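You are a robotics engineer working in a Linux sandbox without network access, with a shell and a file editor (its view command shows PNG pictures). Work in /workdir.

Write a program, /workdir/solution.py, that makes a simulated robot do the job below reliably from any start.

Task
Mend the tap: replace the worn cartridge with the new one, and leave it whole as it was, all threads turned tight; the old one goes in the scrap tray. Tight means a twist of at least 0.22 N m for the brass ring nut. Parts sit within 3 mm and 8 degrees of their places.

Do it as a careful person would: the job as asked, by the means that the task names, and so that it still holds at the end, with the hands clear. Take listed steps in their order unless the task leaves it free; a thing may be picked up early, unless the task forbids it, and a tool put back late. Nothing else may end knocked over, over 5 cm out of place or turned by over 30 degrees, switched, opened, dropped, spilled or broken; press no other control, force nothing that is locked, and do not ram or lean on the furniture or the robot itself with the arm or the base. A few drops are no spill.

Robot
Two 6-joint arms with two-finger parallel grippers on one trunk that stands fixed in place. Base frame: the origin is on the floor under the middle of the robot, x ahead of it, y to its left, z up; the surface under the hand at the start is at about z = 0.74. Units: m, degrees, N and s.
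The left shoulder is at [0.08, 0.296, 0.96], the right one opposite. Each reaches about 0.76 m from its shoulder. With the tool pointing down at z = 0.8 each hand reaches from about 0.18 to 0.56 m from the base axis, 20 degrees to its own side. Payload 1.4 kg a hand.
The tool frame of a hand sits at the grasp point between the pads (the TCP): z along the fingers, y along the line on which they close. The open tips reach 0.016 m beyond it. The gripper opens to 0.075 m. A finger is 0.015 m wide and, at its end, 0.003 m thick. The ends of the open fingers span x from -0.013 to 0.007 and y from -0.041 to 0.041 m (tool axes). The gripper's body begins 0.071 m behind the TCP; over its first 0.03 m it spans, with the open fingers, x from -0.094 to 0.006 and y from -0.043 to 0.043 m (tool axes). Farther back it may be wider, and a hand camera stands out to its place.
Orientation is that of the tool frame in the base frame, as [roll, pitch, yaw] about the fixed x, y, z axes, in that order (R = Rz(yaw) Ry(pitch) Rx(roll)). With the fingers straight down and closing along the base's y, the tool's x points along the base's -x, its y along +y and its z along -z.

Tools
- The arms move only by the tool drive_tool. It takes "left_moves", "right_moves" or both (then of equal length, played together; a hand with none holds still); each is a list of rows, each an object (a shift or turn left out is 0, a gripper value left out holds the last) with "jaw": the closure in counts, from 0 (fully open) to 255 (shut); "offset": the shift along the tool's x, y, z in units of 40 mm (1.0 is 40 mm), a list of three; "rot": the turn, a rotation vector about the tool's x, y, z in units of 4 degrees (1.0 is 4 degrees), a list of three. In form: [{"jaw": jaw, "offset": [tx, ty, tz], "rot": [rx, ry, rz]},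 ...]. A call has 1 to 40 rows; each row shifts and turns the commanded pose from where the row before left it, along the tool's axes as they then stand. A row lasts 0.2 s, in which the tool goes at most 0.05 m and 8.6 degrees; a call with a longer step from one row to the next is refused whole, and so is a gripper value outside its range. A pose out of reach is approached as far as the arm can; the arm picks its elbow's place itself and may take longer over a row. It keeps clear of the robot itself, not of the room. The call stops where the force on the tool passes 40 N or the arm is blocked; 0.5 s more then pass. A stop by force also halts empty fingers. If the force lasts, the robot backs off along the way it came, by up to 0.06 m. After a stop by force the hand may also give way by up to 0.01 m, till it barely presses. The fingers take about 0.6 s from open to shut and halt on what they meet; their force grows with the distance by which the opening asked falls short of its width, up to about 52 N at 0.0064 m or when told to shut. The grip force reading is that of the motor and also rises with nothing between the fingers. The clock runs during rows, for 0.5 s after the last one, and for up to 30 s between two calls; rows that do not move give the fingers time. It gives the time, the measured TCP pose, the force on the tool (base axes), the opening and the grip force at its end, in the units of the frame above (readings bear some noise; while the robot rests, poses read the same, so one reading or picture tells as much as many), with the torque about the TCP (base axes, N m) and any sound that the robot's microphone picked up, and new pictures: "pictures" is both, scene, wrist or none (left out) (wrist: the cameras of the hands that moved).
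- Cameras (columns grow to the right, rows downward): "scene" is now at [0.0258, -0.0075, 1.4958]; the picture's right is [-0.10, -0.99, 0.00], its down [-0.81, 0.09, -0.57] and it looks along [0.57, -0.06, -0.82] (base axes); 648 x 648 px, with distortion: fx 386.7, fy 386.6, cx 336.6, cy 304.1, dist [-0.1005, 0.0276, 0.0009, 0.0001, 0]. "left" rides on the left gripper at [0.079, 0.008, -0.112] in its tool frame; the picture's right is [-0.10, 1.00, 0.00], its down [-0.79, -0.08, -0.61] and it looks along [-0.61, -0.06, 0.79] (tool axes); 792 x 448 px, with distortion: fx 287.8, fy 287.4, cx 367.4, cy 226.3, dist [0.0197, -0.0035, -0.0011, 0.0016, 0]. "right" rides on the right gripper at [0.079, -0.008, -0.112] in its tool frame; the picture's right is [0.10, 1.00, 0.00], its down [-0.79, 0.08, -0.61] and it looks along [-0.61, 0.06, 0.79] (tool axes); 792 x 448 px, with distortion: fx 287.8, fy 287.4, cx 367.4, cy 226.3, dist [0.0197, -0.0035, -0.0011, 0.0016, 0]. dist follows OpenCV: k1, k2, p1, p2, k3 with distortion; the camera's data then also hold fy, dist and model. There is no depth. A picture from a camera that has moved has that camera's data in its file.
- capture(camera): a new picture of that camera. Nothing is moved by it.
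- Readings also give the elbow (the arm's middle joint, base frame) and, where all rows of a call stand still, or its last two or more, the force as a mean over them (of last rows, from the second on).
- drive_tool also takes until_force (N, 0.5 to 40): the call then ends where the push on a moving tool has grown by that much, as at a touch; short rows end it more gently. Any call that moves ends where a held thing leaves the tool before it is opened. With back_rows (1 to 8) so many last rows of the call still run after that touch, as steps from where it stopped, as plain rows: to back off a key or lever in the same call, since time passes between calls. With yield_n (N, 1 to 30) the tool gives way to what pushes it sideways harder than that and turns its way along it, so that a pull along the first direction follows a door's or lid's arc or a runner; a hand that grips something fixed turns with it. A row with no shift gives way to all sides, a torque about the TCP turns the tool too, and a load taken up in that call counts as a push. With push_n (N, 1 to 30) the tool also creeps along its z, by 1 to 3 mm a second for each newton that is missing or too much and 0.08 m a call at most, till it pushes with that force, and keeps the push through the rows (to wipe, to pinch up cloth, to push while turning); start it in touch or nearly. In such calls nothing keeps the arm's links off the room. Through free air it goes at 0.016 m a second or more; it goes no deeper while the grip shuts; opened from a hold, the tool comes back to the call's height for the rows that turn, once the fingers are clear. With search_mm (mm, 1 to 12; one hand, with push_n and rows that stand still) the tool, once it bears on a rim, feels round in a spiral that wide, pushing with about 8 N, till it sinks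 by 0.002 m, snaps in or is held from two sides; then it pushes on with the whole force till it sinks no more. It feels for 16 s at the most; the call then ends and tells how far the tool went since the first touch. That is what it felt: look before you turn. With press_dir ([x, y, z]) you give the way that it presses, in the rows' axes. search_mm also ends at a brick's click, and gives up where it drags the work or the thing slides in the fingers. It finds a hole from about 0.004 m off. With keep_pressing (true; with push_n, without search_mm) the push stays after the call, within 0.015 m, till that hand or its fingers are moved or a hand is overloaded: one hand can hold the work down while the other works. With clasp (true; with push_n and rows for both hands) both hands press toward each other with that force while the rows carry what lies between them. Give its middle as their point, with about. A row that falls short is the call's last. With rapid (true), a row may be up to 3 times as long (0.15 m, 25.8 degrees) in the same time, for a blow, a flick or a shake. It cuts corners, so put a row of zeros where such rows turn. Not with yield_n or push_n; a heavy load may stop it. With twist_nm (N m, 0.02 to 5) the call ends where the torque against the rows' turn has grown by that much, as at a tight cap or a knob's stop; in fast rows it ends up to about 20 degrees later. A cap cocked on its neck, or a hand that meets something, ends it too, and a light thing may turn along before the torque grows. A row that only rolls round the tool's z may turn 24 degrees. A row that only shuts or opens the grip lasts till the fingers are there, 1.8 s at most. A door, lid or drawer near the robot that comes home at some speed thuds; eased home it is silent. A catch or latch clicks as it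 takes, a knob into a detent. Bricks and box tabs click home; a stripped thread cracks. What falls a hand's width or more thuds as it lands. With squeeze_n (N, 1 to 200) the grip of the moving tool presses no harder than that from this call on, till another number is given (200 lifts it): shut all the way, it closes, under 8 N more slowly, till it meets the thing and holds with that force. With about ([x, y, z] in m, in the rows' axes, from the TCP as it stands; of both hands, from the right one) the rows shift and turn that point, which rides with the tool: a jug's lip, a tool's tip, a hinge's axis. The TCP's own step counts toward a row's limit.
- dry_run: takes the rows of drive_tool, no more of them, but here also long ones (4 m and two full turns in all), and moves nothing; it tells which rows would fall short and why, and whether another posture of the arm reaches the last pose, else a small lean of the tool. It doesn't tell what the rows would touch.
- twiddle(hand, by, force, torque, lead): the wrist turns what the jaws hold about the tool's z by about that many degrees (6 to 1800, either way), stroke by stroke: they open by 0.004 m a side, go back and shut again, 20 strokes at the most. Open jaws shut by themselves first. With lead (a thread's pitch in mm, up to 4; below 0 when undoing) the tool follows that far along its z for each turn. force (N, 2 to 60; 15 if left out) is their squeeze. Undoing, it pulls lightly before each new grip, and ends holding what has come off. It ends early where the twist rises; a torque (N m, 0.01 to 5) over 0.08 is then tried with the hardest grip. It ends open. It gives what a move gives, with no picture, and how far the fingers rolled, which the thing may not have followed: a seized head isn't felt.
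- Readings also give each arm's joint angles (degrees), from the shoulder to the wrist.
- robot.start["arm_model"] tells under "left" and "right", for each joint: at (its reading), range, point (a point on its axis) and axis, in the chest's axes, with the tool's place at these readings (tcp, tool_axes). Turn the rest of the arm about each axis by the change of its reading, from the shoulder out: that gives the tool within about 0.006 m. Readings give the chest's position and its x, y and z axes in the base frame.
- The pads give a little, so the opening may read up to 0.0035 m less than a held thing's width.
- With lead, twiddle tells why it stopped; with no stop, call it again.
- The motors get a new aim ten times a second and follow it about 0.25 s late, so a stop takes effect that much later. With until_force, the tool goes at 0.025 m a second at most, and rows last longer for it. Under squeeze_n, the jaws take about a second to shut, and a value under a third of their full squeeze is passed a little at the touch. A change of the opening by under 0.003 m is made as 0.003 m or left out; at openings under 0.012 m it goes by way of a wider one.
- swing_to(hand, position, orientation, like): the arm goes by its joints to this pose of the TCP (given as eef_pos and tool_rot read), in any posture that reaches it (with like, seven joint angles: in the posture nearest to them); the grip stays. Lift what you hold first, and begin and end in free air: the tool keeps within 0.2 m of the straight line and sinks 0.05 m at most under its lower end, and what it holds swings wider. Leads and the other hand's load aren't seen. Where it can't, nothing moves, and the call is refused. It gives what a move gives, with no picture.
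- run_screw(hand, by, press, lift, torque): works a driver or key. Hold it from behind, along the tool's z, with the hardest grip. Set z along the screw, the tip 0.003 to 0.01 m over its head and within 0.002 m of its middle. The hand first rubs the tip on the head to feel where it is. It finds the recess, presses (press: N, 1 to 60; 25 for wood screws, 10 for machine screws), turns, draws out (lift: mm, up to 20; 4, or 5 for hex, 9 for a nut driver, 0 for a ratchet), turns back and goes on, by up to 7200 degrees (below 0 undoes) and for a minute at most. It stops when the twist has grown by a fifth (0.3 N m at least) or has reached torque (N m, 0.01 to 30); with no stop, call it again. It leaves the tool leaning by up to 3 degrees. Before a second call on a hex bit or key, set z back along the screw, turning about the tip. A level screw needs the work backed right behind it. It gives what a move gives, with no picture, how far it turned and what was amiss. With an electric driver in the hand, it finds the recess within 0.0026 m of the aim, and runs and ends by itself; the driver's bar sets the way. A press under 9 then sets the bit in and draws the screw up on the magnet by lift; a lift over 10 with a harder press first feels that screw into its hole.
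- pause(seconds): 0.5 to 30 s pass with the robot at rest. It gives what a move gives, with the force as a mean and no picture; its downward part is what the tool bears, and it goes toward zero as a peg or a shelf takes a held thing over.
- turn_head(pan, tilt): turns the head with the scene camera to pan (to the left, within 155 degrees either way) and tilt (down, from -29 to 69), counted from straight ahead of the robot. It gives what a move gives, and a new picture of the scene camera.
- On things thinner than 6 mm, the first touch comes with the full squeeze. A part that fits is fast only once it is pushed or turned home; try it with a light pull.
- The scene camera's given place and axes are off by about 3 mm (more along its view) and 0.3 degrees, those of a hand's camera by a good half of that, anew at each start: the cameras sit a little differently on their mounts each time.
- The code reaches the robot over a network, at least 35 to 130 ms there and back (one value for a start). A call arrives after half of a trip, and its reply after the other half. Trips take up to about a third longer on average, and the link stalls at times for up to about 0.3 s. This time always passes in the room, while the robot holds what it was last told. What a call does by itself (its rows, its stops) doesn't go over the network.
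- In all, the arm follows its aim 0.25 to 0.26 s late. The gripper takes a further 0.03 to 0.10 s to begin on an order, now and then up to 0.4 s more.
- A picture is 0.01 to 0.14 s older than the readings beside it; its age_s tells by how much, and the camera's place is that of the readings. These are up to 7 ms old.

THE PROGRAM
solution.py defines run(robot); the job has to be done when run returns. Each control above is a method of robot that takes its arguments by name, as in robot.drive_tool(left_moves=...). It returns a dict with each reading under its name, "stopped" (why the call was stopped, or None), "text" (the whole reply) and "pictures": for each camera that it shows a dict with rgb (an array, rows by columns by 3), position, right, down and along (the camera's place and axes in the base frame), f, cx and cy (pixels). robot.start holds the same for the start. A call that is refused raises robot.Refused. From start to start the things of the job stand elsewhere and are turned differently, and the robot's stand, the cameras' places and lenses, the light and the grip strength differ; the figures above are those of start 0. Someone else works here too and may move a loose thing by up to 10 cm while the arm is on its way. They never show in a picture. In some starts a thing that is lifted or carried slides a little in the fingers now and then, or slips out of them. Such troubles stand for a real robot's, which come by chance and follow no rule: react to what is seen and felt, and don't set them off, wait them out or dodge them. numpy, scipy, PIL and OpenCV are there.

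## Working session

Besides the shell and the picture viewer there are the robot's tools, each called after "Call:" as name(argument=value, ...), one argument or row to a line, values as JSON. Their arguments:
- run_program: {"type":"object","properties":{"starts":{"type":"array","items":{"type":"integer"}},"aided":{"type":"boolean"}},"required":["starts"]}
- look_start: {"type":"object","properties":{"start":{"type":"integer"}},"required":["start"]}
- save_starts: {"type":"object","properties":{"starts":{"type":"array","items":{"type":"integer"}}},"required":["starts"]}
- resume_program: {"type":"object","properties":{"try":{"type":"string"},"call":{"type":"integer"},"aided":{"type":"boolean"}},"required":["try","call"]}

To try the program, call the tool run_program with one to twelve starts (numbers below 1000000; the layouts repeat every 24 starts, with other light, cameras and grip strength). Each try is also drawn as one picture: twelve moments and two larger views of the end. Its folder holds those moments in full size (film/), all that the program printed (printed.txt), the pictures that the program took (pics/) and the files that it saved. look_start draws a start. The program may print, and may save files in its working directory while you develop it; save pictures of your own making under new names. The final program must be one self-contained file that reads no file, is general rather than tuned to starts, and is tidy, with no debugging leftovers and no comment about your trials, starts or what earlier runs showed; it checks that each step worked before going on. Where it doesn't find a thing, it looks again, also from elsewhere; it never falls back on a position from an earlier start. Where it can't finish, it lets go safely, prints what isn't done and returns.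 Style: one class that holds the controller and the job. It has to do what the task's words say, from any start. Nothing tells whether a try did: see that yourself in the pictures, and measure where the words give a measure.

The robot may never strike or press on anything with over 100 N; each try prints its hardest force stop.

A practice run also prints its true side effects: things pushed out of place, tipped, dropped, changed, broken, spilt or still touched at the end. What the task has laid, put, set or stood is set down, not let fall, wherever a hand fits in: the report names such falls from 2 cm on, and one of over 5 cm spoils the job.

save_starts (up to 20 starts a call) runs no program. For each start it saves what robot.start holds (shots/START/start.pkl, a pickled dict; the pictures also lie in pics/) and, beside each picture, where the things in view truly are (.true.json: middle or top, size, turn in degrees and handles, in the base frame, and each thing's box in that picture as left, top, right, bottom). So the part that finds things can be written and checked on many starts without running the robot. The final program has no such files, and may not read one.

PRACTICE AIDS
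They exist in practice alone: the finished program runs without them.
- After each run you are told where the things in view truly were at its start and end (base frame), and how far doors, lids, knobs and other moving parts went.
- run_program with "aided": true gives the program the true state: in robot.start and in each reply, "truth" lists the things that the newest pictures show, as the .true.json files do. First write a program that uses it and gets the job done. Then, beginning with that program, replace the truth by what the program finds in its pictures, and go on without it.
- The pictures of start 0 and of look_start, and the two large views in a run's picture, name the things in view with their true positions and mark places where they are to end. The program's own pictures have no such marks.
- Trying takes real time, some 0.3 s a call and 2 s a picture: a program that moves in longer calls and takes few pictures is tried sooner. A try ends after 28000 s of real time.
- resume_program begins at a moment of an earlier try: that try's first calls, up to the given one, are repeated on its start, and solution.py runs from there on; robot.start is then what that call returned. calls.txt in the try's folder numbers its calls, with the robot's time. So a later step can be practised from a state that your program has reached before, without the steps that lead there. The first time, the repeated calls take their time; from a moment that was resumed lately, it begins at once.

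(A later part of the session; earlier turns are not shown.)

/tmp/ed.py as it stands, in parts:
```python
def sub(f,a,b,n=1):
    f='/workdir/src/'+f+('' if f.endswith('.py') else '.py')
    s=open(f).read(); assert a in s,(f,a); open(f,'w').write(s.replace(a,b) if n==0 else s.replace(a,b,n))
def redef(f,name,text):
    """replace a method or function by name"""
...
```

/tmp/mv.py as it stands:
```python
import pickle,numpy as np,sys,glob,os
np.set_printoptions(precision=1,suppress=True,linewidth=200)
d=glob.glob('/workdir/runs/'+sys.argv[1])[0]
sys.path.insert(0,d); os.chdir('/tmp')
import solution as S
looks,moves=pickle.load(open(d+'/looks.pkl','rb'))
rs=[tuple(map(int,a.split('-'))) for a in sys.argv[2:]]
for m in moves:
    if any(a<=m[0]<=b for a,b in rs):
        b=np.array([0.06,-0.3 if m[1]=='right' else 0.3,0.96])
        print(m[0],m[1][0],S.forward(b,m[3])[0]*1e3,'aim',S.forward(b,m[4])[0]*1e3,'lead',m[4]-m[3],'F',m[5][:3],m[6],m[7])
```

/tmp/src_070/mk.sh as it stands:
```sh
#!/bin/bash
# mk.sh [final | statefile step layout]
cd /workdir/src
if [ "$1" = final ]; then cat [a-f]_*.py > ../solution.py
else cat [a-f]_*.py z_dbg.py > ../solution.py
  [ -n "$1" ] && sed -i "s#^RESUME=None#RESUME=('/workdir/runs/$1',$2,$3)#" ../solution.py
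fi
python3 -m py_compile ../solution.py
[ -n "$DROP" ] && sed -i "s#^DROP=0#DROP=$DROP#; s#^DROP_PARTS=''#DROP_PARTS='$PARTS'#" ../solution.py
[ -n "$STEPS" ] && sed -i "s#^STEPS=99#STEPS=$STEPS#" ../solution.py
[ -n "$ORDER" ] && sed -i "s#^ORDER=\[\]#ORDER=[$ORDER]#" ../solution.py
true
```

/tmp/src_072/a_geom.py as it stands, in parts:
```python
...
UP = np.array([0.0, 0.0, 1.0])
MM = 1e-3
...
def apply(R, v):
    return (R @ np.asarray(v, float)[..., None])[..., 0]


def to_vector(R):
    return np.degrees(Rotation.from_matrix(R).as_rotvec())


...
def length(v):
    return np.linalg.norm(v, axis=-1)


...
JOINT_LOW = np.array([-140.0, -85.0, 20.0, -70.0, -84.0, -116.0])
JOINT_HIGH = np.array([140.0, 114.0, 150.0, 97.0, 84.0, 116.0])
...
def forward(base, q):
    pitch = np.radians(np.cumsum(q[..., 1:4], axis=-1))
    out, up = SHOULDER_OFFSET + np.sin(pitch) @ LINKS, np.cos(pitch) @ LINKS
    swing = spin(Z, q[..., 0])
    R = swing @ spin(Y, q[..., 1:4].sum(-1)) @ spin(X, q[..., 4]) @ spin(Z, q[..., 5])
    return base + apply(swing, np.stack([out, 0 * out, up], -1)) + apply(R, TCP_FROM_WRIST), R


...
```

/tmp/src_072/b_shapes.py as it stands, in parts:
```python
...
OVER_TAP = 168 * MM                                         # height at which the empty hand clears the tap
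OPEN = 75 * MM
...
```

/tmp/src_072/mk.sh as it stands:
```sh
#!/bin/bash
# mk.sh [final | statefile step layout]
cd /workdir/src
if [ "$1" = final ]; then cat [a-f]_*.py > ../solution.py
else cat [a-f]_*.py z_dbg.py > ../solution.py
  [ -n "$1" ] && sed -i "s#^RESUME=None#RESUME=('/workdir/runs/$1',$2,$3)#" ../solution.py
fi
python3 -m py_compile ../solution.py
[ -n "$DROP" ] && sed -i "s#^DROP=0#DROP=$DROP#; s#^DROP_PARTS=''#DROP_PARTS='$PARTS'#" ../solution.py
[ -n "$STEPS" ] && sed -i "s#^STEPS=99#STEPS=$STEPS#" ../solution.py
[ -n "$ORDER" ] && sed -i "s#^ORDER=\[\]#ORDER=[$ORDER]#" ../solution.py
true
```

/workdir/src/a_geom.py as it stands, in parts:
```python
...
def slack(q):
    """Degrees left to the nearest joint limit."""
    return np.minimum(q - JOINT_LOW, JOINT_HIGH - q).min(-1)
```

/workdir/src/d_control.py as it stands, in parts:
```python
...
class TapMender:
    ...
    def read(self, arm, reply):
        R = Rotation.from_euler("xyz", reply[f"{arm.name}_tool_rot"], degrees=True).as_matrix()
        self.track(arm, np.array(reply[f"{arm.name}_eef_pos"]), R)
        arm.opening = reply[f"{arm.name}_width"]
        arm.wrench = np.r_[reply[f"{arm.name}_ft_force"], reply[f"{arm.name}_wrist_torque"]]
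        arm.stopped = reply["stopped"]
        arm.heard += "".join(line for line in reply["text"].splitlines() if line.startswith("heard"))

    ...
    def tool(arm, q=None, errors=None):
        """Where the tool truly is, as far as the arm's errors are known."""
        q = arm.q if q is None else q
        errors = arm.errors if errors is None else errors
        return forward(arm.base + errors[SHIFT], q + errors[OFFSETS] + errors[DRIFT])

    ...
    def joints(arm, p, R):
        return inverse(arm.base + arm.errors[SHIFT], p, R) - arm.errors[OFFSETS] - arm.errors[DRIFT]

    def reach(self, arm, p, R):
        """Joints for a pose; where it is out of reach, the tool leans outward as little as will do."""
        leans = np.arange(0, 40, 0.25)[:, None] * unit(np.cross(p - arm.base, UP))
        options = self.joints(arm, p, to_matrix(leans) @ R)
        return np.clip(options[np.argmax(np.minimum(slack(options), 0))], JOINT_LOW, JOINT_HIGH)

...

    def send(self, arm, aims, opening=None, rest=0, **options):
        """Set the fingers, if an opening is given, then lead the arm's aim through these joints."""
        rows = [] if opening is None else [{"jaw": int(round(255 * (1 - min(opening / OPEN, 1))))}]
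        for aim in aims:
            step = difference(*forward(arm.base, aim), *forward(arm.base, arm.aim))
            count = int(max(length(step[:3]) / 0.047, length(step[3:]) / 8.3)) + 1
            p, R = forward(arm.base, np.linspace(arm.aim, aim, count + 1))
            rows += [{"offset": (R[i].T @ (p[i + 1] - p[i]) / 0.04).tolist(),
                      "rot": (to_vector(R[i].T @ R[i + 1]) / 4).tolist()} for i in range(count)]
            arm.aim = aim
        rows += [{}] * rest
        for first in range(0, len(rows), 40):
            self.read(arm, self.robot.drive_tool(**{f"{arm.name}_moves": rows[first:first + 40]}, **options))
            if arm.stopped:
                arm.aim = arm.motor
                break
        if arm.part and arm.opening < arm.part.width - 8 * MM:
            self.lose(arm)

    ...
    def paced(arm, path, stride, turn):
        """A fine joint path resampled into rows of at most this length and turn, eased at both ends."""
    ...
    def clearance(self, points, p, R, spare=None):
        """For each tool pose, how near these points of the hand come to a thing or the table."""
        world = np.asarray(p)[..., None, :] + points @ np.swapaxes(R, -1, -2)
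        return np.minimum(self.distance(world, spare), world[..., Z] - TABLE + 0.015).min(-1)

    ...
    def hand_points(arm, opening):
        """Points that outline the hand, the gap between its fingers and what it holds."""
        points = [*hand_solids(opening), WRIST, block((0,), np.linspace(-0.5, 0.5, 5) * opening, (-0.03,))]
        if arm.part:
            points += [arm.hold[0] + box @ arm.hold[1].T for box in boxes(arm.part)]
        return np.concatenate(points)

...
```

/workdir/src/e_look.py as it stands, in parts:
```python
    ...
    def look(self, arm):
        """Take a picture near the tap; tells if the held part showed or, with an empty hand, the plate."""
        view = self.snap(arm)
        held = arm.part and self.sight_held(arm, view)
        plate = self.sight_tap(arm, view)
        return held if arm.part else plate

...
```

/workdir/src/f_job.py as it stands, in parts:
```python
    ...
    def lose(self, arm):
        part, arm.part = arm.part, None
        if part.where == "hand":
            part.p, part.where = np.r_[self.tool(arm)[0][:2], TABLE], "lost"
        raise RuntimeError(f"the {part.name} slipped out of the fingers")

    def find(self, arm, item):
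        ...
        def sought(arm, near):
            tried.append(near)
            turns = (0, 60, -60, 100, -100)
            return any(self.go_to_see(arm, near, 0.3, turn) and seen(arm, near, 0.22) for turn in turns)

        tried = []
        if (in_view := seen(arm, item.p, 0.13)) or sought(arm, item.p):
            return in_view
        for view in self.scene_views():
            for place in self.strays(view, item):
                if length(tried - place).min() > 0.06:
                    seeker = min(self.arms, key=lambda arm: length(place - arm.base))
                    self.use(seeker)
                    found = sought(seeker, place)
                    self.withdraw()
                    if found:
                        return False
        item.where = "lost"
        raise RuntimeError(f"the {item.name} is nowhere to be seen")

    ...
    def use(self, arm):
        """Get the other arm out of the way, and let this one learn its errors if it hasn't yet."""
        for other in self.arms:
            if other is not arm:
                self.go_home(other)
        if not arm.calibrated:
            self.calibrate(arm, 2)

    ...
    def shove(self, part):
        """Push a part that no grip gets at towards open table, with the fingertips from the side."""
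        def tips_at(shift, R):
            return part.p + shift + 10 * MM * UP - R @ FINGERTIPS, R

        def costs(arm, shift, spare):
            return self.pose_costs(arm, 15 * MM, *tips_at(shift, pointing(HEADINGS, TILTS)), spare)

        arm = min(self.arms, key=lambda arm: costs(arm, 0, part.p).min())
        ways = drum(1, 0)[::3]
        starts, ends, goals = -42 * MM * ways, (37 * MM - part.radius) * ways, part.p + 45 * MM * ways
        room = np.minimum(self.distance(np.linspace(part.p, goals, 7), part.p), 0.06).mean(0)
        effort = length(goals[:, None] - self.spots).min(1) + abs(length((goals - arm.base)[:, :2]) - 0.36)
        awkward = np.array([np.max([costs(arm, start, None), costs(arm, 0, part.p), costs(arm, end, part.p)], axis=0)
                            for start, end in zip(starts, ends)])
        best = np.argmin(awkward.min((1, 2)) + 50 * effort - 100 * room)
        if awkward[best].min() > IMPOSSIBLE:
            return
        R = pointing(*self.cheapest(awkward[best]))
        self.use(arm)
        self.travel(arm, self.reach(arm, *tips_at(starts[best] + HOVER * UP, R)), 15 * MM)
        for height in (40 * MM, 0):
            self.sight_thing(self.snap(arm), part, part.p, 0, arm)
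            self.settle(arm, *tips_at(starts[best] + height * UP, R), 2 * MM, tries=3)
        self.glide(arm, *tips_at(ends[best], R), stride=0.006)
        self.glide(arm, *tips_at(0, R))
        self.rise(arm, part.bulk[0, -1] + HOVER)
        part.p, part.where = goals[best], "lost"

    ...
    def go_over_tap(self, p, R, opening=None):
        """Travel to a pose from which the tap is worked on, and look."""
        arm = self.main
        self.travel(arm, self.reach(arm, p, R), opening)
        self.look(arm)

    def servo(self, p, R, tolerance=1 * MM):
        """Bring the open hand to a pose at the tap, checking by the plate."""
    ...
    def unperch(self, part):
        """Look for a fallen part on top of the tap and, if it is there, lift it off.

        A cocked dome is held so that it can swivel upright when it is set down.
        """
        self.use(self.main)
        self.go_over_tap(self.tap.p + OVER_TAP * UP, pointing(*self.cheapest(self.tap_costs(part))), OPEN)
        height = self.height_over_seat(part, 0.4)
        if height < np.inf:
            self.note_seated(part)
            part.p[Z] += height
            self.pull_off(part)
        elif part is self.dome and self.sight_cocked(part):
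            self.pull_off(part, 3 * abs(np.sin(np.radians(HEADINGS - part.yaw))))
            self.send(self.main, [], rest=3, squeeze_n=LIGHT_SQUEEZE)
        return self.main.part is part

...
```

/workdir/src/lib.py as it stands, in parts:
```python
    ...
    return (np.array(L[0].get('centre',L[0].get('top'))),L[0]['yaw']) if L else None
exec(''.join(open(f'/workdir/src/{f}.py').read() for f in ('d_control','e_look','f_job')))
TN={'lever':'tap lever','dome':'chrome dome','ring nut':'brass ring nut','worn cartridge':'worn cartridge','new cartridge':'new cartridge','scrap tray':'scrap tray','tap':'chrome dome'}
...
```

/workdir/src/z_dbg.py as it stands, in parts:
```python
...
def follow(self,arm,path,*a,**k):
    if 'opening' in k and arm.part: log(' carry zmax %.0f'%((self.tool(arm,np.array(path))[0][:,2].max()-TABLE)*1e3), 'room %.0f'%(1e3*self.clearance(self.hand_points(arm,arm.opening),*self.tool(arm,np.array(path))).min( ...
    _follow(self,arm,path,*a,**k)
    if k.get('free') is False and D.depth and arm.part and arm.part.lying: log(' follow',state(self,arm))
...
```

```bash
cd /workdir; src/lg 071_start139 "put_on(new" 60 "sight_thing"; python3 /tmp/mv.py 071_start139 228-240
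```

```text
> put_on(new cartridge) #213 t283.3
  travel(right) #214 t289.3 r p[-450.6 -812.5 268.5] h-95 tl10.0,-0.4 w57.4 F[0.1 -3.2 2.3] Tz-0.01
  > pick(left,new cartridge) #214 t289.3
    travel(left,0.058) #215 t297.3 l p[48.5 -199.6 113.4] h-140 tl-5.5,1.2 w57.8 F[-10.7 6.8 -0.2] Tz0.04
    > find(left,new cartridge) #215 t297.3
    settle(left,0.0025) True #218 t299.4 l p[49.8 -200. 87.7] h-140 tl-5.0,-0.2 w57.8 F[7.7 -5.6 0.3] Tz0.02
    settle(left,0.0015) False #224 t303.8 l p[52.2 -202.4 40.4] h-140 tl-5.0,0.3 w57.4 F[-5.3 2.9 -0.2] Tz0.04
    settle(left) False #230 t307.6 l p[52.8 -200.8 41.4] h-140 tl-5.2,0.8 w57.4 F[8.5 -7. -0.2] Tz0.11
    grasp(left,new cartridge) #231 t309.2 l p[41.9 -193.1 39.7] h-140 tl-4.5,-2.4 w34.0 F[-0.3 -0.9 -0.1] Tz-0.02
    rise(left,0.115) #232 t311.0 l p[28.4 -183.4 109.7] h-140 tl-3.5,-6.2 w34.0 F[7.6 -6.7 -1.4] Tz-0.07
    sight_held(left) pic 45 True [(48, 0.69), (49, 0.7)] hold [-0.5 0.9 41.7] x [-1.2 -1.8 -2.6 -0.4 1. -0.4] ERR [-1.4 3.2 0.7] yaw 0.9 tilt 4.2/5
  > offer(new cartridge) #233 t311.0
     carry zmax 194 room 14
    !! 234 ['left hand out of reach, approached as far as the arm can: row 2 (row 2: joint 4 at its end (1 is at the shoulder); short by 0.009 m and 3.0 degrees)']
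    travel(left,None) #234 t312.1 l p[29.8 -172. 143.6] h-133 tl-4.3,-2.8 w34.0 F[6.9 -3.7 0.8] Tz-0.05
    sight_held(left) pic 46 True [(47, 0.68), (47, 0.68)] hold [-0.1 0.8 41.] x [-0.6 -1.8 -1.7 -0.4 0.9 -0.8] ERR [0.6 2. -0.3] yaw 0.7 tilt 1.2/1
    sight_tap(left) pic 46 True [(50, 0.93)] x [0.2 0.9 -0.9 -0. -0.2 -0.2] p [31.1 -171.1 143.7]
     held at [32.3 -168.2 102.9] ERR [1.1 1.4 -0.1] yaw 0.8 tilt 1.3/1
    settle(left,0.002) True #239 t320.4 l p[5.3 0.3 133.6] h6 tl-5.4,-2.0 w34.0 F[3.1 -0.4 0.] Tz-0.01
    > align() #239 t320.4
      settle(left,0.0007) True #242 t323.0 l p[3. 1.2 131.] h7 tl-5.4,-2.0 w34.0 F[-6. -0.6 -3.1] Tz-0.02
      sight_held(left) pic 47 True [(53, 0.77), (50, 0.72)] hold [0. 0.8 41.] x [1.5 0.9 -1.8 -0.8 -0.3 -1.1] ERR [-0.8 0.3 -1.7] yaw 1.1 tilt 0.7/1
      sight_tap(left) pic 47 True [(118, 0.81)] x [-2. -0.5 0.9 -0.1 0.1 0.3] p [4.3 1.4 130.]
       held at [0.7 0.5 89.2] ERR [0.7 0.5 -2.8] yaw 0.9 tilt 0.5/1
    sink(left) True #251 t329.1 l p[3.6 0.8 110.] h7 tl-4.6,-1.8 w33.7 F[5.2 0.7 2.1] Tz0.02
  sink(left) False #254 t331.6 l p[3.6 0.9 109.2] h7 tl-4.6,-1.7 w33.7 F[-8.6 1.5 2.1] Tz0.00
  push(left,10) #255 t332.8 l p[4.3 1.6 108.1] h7 tl-4.4,-1.5 w33.7 F[5.7 -0.4 8.9] Tz-0.02
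  push(left,15) #256 t334.0 l p[4.3 1.9 103.4] h7 tl-4.4,-1.4 w33.7 F[0.2 -0.5 12.3] Tz0.07
  push(left,19) #257 t335.1 l p[4.4 1.9 102.7] h7 tl-4.4,-1.4 w33.7 F[1.5 1. 17.4] Tz0.04
  push(left,23) #258 t336.3 l p[4.3 2.1 99.4] h7 tl-4.4,-1.3 w33.7 F[1.3 -0.4 20.1] Tz0.03
  push(left,27) #259 t337.4 l p[4.3 2.1 98.4] h7 tl-4.4,-1.3 w33.7 F[0.6 -1.5 24.8] Tz0.02
  release(left,tap) #261 t339.8 l p[3.1 1.3 103.2] h7 tl-4.5,-1.6 w57.8 F[0.5 -0.6 1.3] Tz0.00
  sight_tap(left) pic 48 True [(98, 0.8)] x [-0.5 0.4 -0. 0. -0. 0.1] p [3.4 1.2 103.4]
  height_over_seat(new cartridge) -0.9 [..] #262 t339.8 l p[3.4 1.2 103.4] h7 tl-4.5,-1.6 w57.8 F[0.5 -0.6 1.3] Tz0.00
  rise(left,0.168) #263 t341.3 l p[2.7 1.4 169.6] h6 tl-1.6,-2.2 w57.8 F[2.8 -0.7 -0.7] Tz0.02
> put_on(ring nut) #263 t341.3
  > pick(left,ring nut) #263 t341.3
    travel(left,0.07) #264 t344.8 l p[-136.9 280.8 97.7] h40 tl5.4,0.2 w70.0 F[-0.3 -1.2 1.3] Tz0.01
    > find(left,ring nut) #264 t344.8
    settle(left,0.0025) True #266 t346.1 l p[-137.4 279.1 52.] h40 tl5.0,-0.5 w70.0 F[1.8 1.5 1.3] Tz0.02
    settle(left,0.0015) True #269 t347.9 l p[-138.3 277.1 18.9] h40 tl4.9,-0.0 w70.0 F[1.4 0.9 -1.1] Tz0.03
    settle(left) True #274 t351.0 l p[-139.5 279.6 20.] h40 tl5.1,-0.1 w70.0 F[-3.3 -3.4 1.] Tz0.04
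    grasp(left,ring nut) #275 t352.2 l p[-138.6 280.4 20.2] h40 tl5.3,-0.1 w46.5 F[-1.8 -2.2 1.1] Tz0.02
    rise(left,0.0951) #276 t353.8 l p[-138.7 280.5 93.] h40 tl5.3,-0.1 w46.5 F[-0.5 -1.1 -2.8] Tz0.05
    sight_held(left) pic 52 True [(35, 0.8), (35, 0.8)] hold [3.9 0. 20.1] x [-0.1 -0.1 -0.2 0. 0.1 -0.8] ERR [-2.4 -0.1 0.9] yaw 0.0 tilt 0.0/0
  > offer(ring nut) #277 t353.8
     carry zmax 191 room 23
    travel(left,None) #278 t356.9 l p[-3.2 4.4 172.8] h90 tl5.3,0.3 w46.5 F[-5.5 -0.2 -2.6] Tz-0.04
    sight_held(left) pic 53 True [(32, 0.73), (33, 0.75)] hold [3.9 -0. 20.1] x [0. -0.1 -0.2 -0. 0.1 -0.8] ERR [0.3 0.8 -0.5] yaw 0.0 tilt 0.5/1
    sight_tap(left) pic 53 True [(98, 0.88)] x [-0.4 1.4 -1.1 0. 0.1 0.3] p [-2.3 2.8 173.7]
     held at [-2.4 0.8 153.3] ERR [0.6 -0.2 0.3] yaw 0.0 tilt 0.4/1
    settle(left,0.002) True #281 t358.5 l p[-1.4 0.8 158.1] h90 tl5.1,0.2 w46.5 F[3.7 0.1 0.4] Tz-0.05
    > align() #281 t358.5
      settle(left,0.0007) True #282 t359.7 l p[0.3 2.4 123.] h90 tl5.6,-0.2 w46.5 F[-0.1 0.3 1.] Tz-0.01
      sight_held(left) pic 54 True [(31, 0.69), (31, 0.69)] hold [4.2 0.2 19.9] x [-0.2 -0.4 -0. -0. 0.1 -0.7] ERR [1.1 -0. -0.2] yaw 0.0 tilt 0.2/1
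      sight_tap(left) pic 54 True [(94, 0.9)] x [0.8 0.6 -0.6 -0.1 -0.1 0.] p [0.8 1.7 123.2]
       held at [0.7 -0.5 103.] ERR [0.7 -0.5 0.] yaw 0.0 tilt 0.3/1
    sink(left) False #287 t362.9 l p[1.6 2.6 117.9] h90 tl5.3,-0.6 w46.5 F[1.6 0.3 5.8] Tz0.04
    wiggle() #288 t368.3 l p[-2.6 2.6 106.8] h90 tl5.3,0.9 w46.5 F[8.6 -1.5 -2.] Tz-0.06
    sink(left) True #288 t368.3 l p[-2.6 2.6 106.8] h90 tl5.3,0.9 w46.5 F[8.6 -1.5 -2.] Tz-0.06
228 l [540.8  45.7 781.8] aim [539.9  51.5 786.5] lead [ 0.3 -0.6  0.1  1.2 -0.6  0.2] F [ 9.2 -7.7 -1.5] 1 False
229 l [540.1  45.8 780.6] aim [538.1  52.5 775.5] lead [ 0.3  0.9 -0.6  1.2 -0.5  0.1] F [ 0.6 -2.1  0. ] 1 False
230 l [540.1  45.5 781. ] aim [537.3  51.7 773.6] lead [ 0.3  1.3 -1.   1.5 -0.2  0.1] F [ 8.5 -7.  -0.2] 1 False
231 l [529.5  53.5 779.2] aim [539.2  50.5 773.8] lead [ 0.3  0.8 -0.2 -2.8 -0.1  0. ] F [-0.3 -0.9 -0.1] 0 False
232 l [515.6  61.9 849.3] aim [529.8  56.1 861.4] lead [ 0.2 -4.4  6.1 -7.2 -0.4  0.1] F [ 7.6 -6.7 -1.4] 5 False
234 l [518.7  76.2 883.4] aim [492.9 251.5 881.7] lead [  28.4   -6.5   12.8   -4.3    8.3 -111.2] F [ 6.9 -3.7  0.8] 23 False
236 l [494.6 252.9 873. ] aim [493.1 252.1 878.6] lead [ 0.2 -2.2  2.7 -1.3  0.7 -0.6] F [ 6.2  0.  -0.9] 27 False
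237 l [490.7 250.5 873.4] aim [495.3 247.4 879.4] lead [-0.1 -0.4 -0.9 -0.1  0.6 -0.2] F [ 9.1 -0.3  0.7] 1 False
238 l [489.  247.6 872.7] aim [491.3 245.  869.1] lead [-0.2  1.6 -2.   0.7  0.4  0.4] F [-6.8  0.3 -1.4] 1 False
239 l [495.3 249.8 873.5] aim [491.6 250.3 868.2] lead [ 0.   0.   1.4 -0.5 -0.   0.2] F [ 3.1 -0.4  0. ] 1 False
240 l [495.3 250.2 869.9] aim [495.5 252.8 875.4] lead [ 0.4 -1.   0.4 -0.  -0.  -0.3] F [ 5.4 -1.2  0.6] 1 False
```

```bash
cd /workdir; grep -h "!!" runs/0[4-7]*_start*/log.txt | grep -v "heard:\|left the tool" | sed 's/^ *!! [0-9]* //; s/[0-9.]\+/N/g' | cut -c1-150 | sort | uniq -c | sort -rn | head -20; grep -A1 -B1 "out of reach\|clear of" runs/0[4-7]*_start*/log.txt | sed 's/ lead.*//' | cut -c6-230 | head -50
```

```text
     72 ['stopped in row N (left hand): the torque grew by the amount asked; the commanded pose is now the measured one']
     47 ['stopped in row N (left hand): the force on the tool passed its limit at N N (the readings are from after the stop); the commanded pose is now the me
      5 ['stopped in row N (left hand): the arm was blocked; the commanded pose is now the measured one']
      2 ['stopped in row N (right hand): the torque grew by the amount asked; the commanded pose is now the measured one']
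      1 ['left hand out of reach, approached as far as the arm can: row N (row N: joint N at its end (N is at the shoulder); short by N m and N degrees)']
071_start139/log.txt-     carry zmax 194 room 14
071_start139/log.txt:    !! 234 ['left hand out of reach, approached as far as the arm can: row 2 (row 2: joint 4 at its end (1 is at the shoulder); short by 0.009 m and 3.0 degrees)']
071_start139/log.txt-    travel(left,None) #234 t312.1 l p[29.8 -172. 143.6] h-133 tl-4.3,-2.8 w34.0 F[6.9 -3.7 0.8] Tz-0.05
```

```bash
cd /workdir; cat > /tmp/e1.py <<'EOF'
exec(open('/tmp/ed.py').read())
redef('d_control','send','''
    def send(self, arm, aims, opening=None, rest=0, **options):
        """Set the fingers, if an opening is given, then lead the arm's aim through these joints."""
        rows = [] if opening is None else [{"jaw": int(round(255 * (1 - min(opening / OPEN, 1))))}]
        for aim in aims:
            rows += rows_between(arm.base, arm.aim, aim)
            arm.aim = aim
        rows += [{}] * rest
        for first in range(0, len(rows), 40):
            reply = self.robot.drive_tool(**{f"{arm.name}_moves": rows[first:first + 40]}, **options)
            self.read(arm, reply)
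            if arm.stopped:
                arm.aim = arm.motor
            if arm.stopped or "out of reach" in reply["text"]:
                break
        if arm.part and arm.opening < arm.part.width - 8 * MM:
            self.lose(arm)
''')
sub('a_geom','''    return np.minimum(q - JOINT_LOW, JOINT_HIGH - q).min(-1)
''','''    return np.minimum(q - JOINT_LOW, JOINT_HIGH - q).min(-1)


def rows_between(base, start, end):
    """As few rows of drive_tool as will lead from some joints to others."""
    for count in range(1, 200):
        p, R = forward(base, np.linspace(start, end, count + 1))
        back = R[:-1].transpose(0, 2, 1)
        shifts, turns = apply(back, np.diff(p, axis=0)), to_vector(back @ R[1:])
        if length(shifts).max() < 0.047 and length(turns).max() < 8.3:
            break
    return [{"offset": (shift / 0.04).tolist(), "rot": (turn / 4).tolist()} for shift, turn in zip(shifts, turns)]
''')
redef('d_control','travel','''
    def route(self, arm, goal):
        """A joint path through free air, arching no higher than what is in the way calls for."""
        u = np.linspace(0, 1, 41)[:, None]
        direct = arm.q + (goal - arm.q) * (3 * u ** 2 - 2 * u ** 3)
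        arches = np.array([0, 2, 4, 6, 8, 11, 15, 22, 30])
        paths = direct - arches[:, None, None] * np.sin(np.pi * u) * np.eye(6)[1]
        p, R = self.tool(arm, paths)
        room = self.clearance(self.hand_points(arm, arm.opening), p, R)
        from_ends = np.minimum(*(room[0, end] + 0.2 * length(p[0] - p[0, end]) for end in (0, -1)))
        wanted = np.minimum(from_ends + 0.02 * np.sin(np.pi * u[:, 0]), 0.03 if arm.part else 0.045)
        return paths[np.argmin(np.maximum(wanted - room, 0).max(1) + 2e-4 * arches)]

    def travel(self, arm, goal, opening=None):
        """Go to joint positions; an arm that falls short of them sets out again from where it is."""
        for _ in range(3):
            self.follow(arm, self.paced(arm, self.route(arm, goal), 0.04, 7.8), opening=opening, rest=1)
            if arm.stopped:
                break
            if length(self.tool(arm)[0] - self.tool(arm, goal)[0]) < 0.04:
                return
        raise RuntimeError(f"the {arm.name} arm was held up on its way")
''')
sub('f_job','''        arm = self.main
        self.travel(arm, self.reach(arm, p, R), opening)
        self.look(arm)
''','''        arm = self.main
        self.use(arm)
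        self.travel(arm, self.reach(arm, p, R), opening)
        self.look(arm)
''')
sub('f_job','''        self.use(self.main)
        self.go_over_tap(self.tap.p + OVER_TAP * UP, pointing''','''        self.go_over_tap(self.tap.p + OVER_TAP * UP, pointing''')
sub('f_job','''            tried.append(near)
''','''            self.use(arm)
            tried.append(near)
''')
sub('f_job','''                    seeker = min(self.arms, key=lambda arm: length(place - arm.base))
                    self.use(seeker)
                    found = sought(seeker, place)
''','''                    found = sought(min(self.arms, key=lambda arm: length(place - arm.base)), place)
''')
EOF
python3 /tmp/e1.py; src/mk.sh; sed -n '/def find(/,/def pick/p' src/f_job.py
```

```text
    def find(self, arm, item):
        """Find a thing again: from where the hand is, from other sides, or wherever the head sees its like.

        Tells whether the hand could stay where it was.
        """
        def seen(arm, near, radius):
            view = self.snap(arm)
            if arm.part:
                self.sight_held(arm, view)
            if length(self.tool(arm)[0] - self.tap.p) < 0.22:
                self.sight_tap(arm, view)
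            return self.sight_thing(view, item, near, radius, arm)

        def sought(arm, near):
            self.use(arm)
            tried.append(near)
            turns = (0, 60, -60, 100, -100)
            return any(self.go_to_see(arm, near, 0.3, turn) and seen(arm, near, 0.22) for turn in turns)

        tried = []
        if (in_view := seen(arm, item.p, 0.13)) or sought(arm, item.p):
            return in_view
        for view in self.scene_views():
            for place in self.strays(view, item):
                if length(tried - place).min() > 0.06:
                    found = sought(min(self.arms, key=lambda arm: length(place - arm.base)), place)
                    self.withdraw()
                    if found:
                        return False
        item.where = "lost"
        raise RuntimeError(f"the {item.name} is nowhere to be seen")

    def pick(self, arm, part, onward):
```

```bash
cd /workdir; ls; ls src; wc -l src/*.py; cat src/mk.sh
```

```text
__pycache__
dev
pics
runs
shots
solution.py
src
start0
a_geom.py
b_shapes.py
c_vision.py
d_control.py
drops
e_look.py
f_job.py
lg
lib.py
mk.sh
pv
z_dbg.py
   130 src/a_geom.py
   180 src/b_shapes.py
   239 src/c_vision.py
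   314 src/d_control.py
   273 src/e_look.py
   719 src/f_job.py
    60 src/lib.py
   158 src/z_dbg.py
  2073 total
#!/bin/bash
# mk.sh [final | statefile step layout]
cd /workdir/src
if [ "$1" = final ]; then cat [a-f]_*.py > ../solution.py
else cat [a-f]_*.py z_dbg.py > ../solution.py
  [ -n "$1" ] && sed -i "s#^RESUME=None#RESUME=('/workdir/runs/$1',$2,$3)#" ../solution.py
fi
python3 -m py_compile ../solution.py
[ -n "$DROP" ] && sed -i "s#^DROP=0#DROP=$DROP#; s#^DROP_PARTS=''#DROP_PARTS='$PARTS'#" ../solution.py
[ -n "$STEPS" ] && sed -i "s#^STEPS=99#STEPS=$STEPS#" ../solution.py
[ -n "$ORDER" ] && sed -i "s#^ORDER=\[\]#ORDER=[$ORDER]#" ../solution.py
true
```

```bash
cd /workdir; for f in a_geom b_shapes c_vision d_control e_look f_job; do diff /tmp/src_072/$f.py src/$f.py; done
```

```text
119a120,130
> 
> 
> def rows_between(base, start, end):
>     """As few rows of drive_tool as will lead from some joints to others."""
>     for count in range(1, 200):
>         p, R = forward(base, np.linspace(start, end, count + 1))
>         back = R[:-1].transpose(0, 2, 1)
>         shifts, turns = apply(back, np.diff(p, axis=0)), to_vector(back @ R[1:])
>         if length(shifts).max() < 0.047 and length(turns).max() < 8.3:
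>             break
>     return [{"offset": (shift / 0.04).tolist(), "rot": (turn / 4).tolist()} for shift, turn in zip(shifts, turns)]
119,123c119
<             step = difference(*forward(arm.base, aim), *forward(arm.base, arm.aim))
<             count = int(max(length(step[:3]) / 0.047, length(step[3:]) / 8.3)) + 1
<             p, R = forward(arm.base, np.linspace(arm.aim, aim, count + 1))
<             rows += [{"offset": (R[i].T @ (p[i + 1] - p[i]) / 0.04).tolist(),
<                       "rot": (to_vector(R[i].T @ R[i + 1]) / 4).tolist()} for i in range(count)]
---
>             rows += rows_between(arm.base, arm.aim, aim)
127c123,124
<             self.read(arm, self.robot.drive_tool(**{f"{arm.name}_moves": rows[first:first + 40]}, **options))
---
>             reply = self.robot.drive_tool(**{f"{arm.name}_moves": rows[first:first + 40]}, **options)
>             self.read(arm, reply)
129a127
>             if arm.stopped or "out of reach" in reply["text"]:
185,186c183,184
<     def travel(self, arm, goal, opening=None):
<         """Go to joint positions through free air, arching no higher than what is in the way calls for."""
---
>     def route(self, arm, goal):
>         """A joint path through free air, arching no higher than what is in the way calls for."""
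195,198c193,203
<         path = paths[np.argmin(np.maximum(wanted - room, 0).max(1) + 2e-4 * arches)]
<         self.follow(arm, self.paced(arm, path, 0.04, 7.8), opening=opening, rest=1)
<         if arm.stopped:
<             raise RuntimeError(f"the {arm.name} arm was stopped on its way")
---
>         return paths[np.argmin(np.maximum(wanted - room, 0).max(1) + 2e-4 * arches)]
> 
>     def travel(self, arm, goal, opening=None):
>         """Go to joint positions; an arm that falls short of them sets out again from where it is."""
>         for _ in range(3):
>             self.follow(arm, self.paced(arm, self.route(arm, goal), 0.04, 7.8), opening=opening, rest=1)
>             if arm.stopped:
>                 break
>             if length(self.tool(arm)[0] - self.tool(arm, goal)[0]) < 0.04:
>                 return
>         raise RuntimeError(f"the {arm.name} arm was held up on its way")
62a63
>             self.use(arm)
73,75c74
<                     seeker = min(self.arms, key=lambda arm: length(place - arm.base))
<                     self.use(seeker)
<                     found = sought(seeker, place)
---
>                     found = sought(min(self.arms, key=lambda arm: length(place - arm.base)), place)
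287a287
>         self.use(arm)
607d606
<         self.use(self.main)
```

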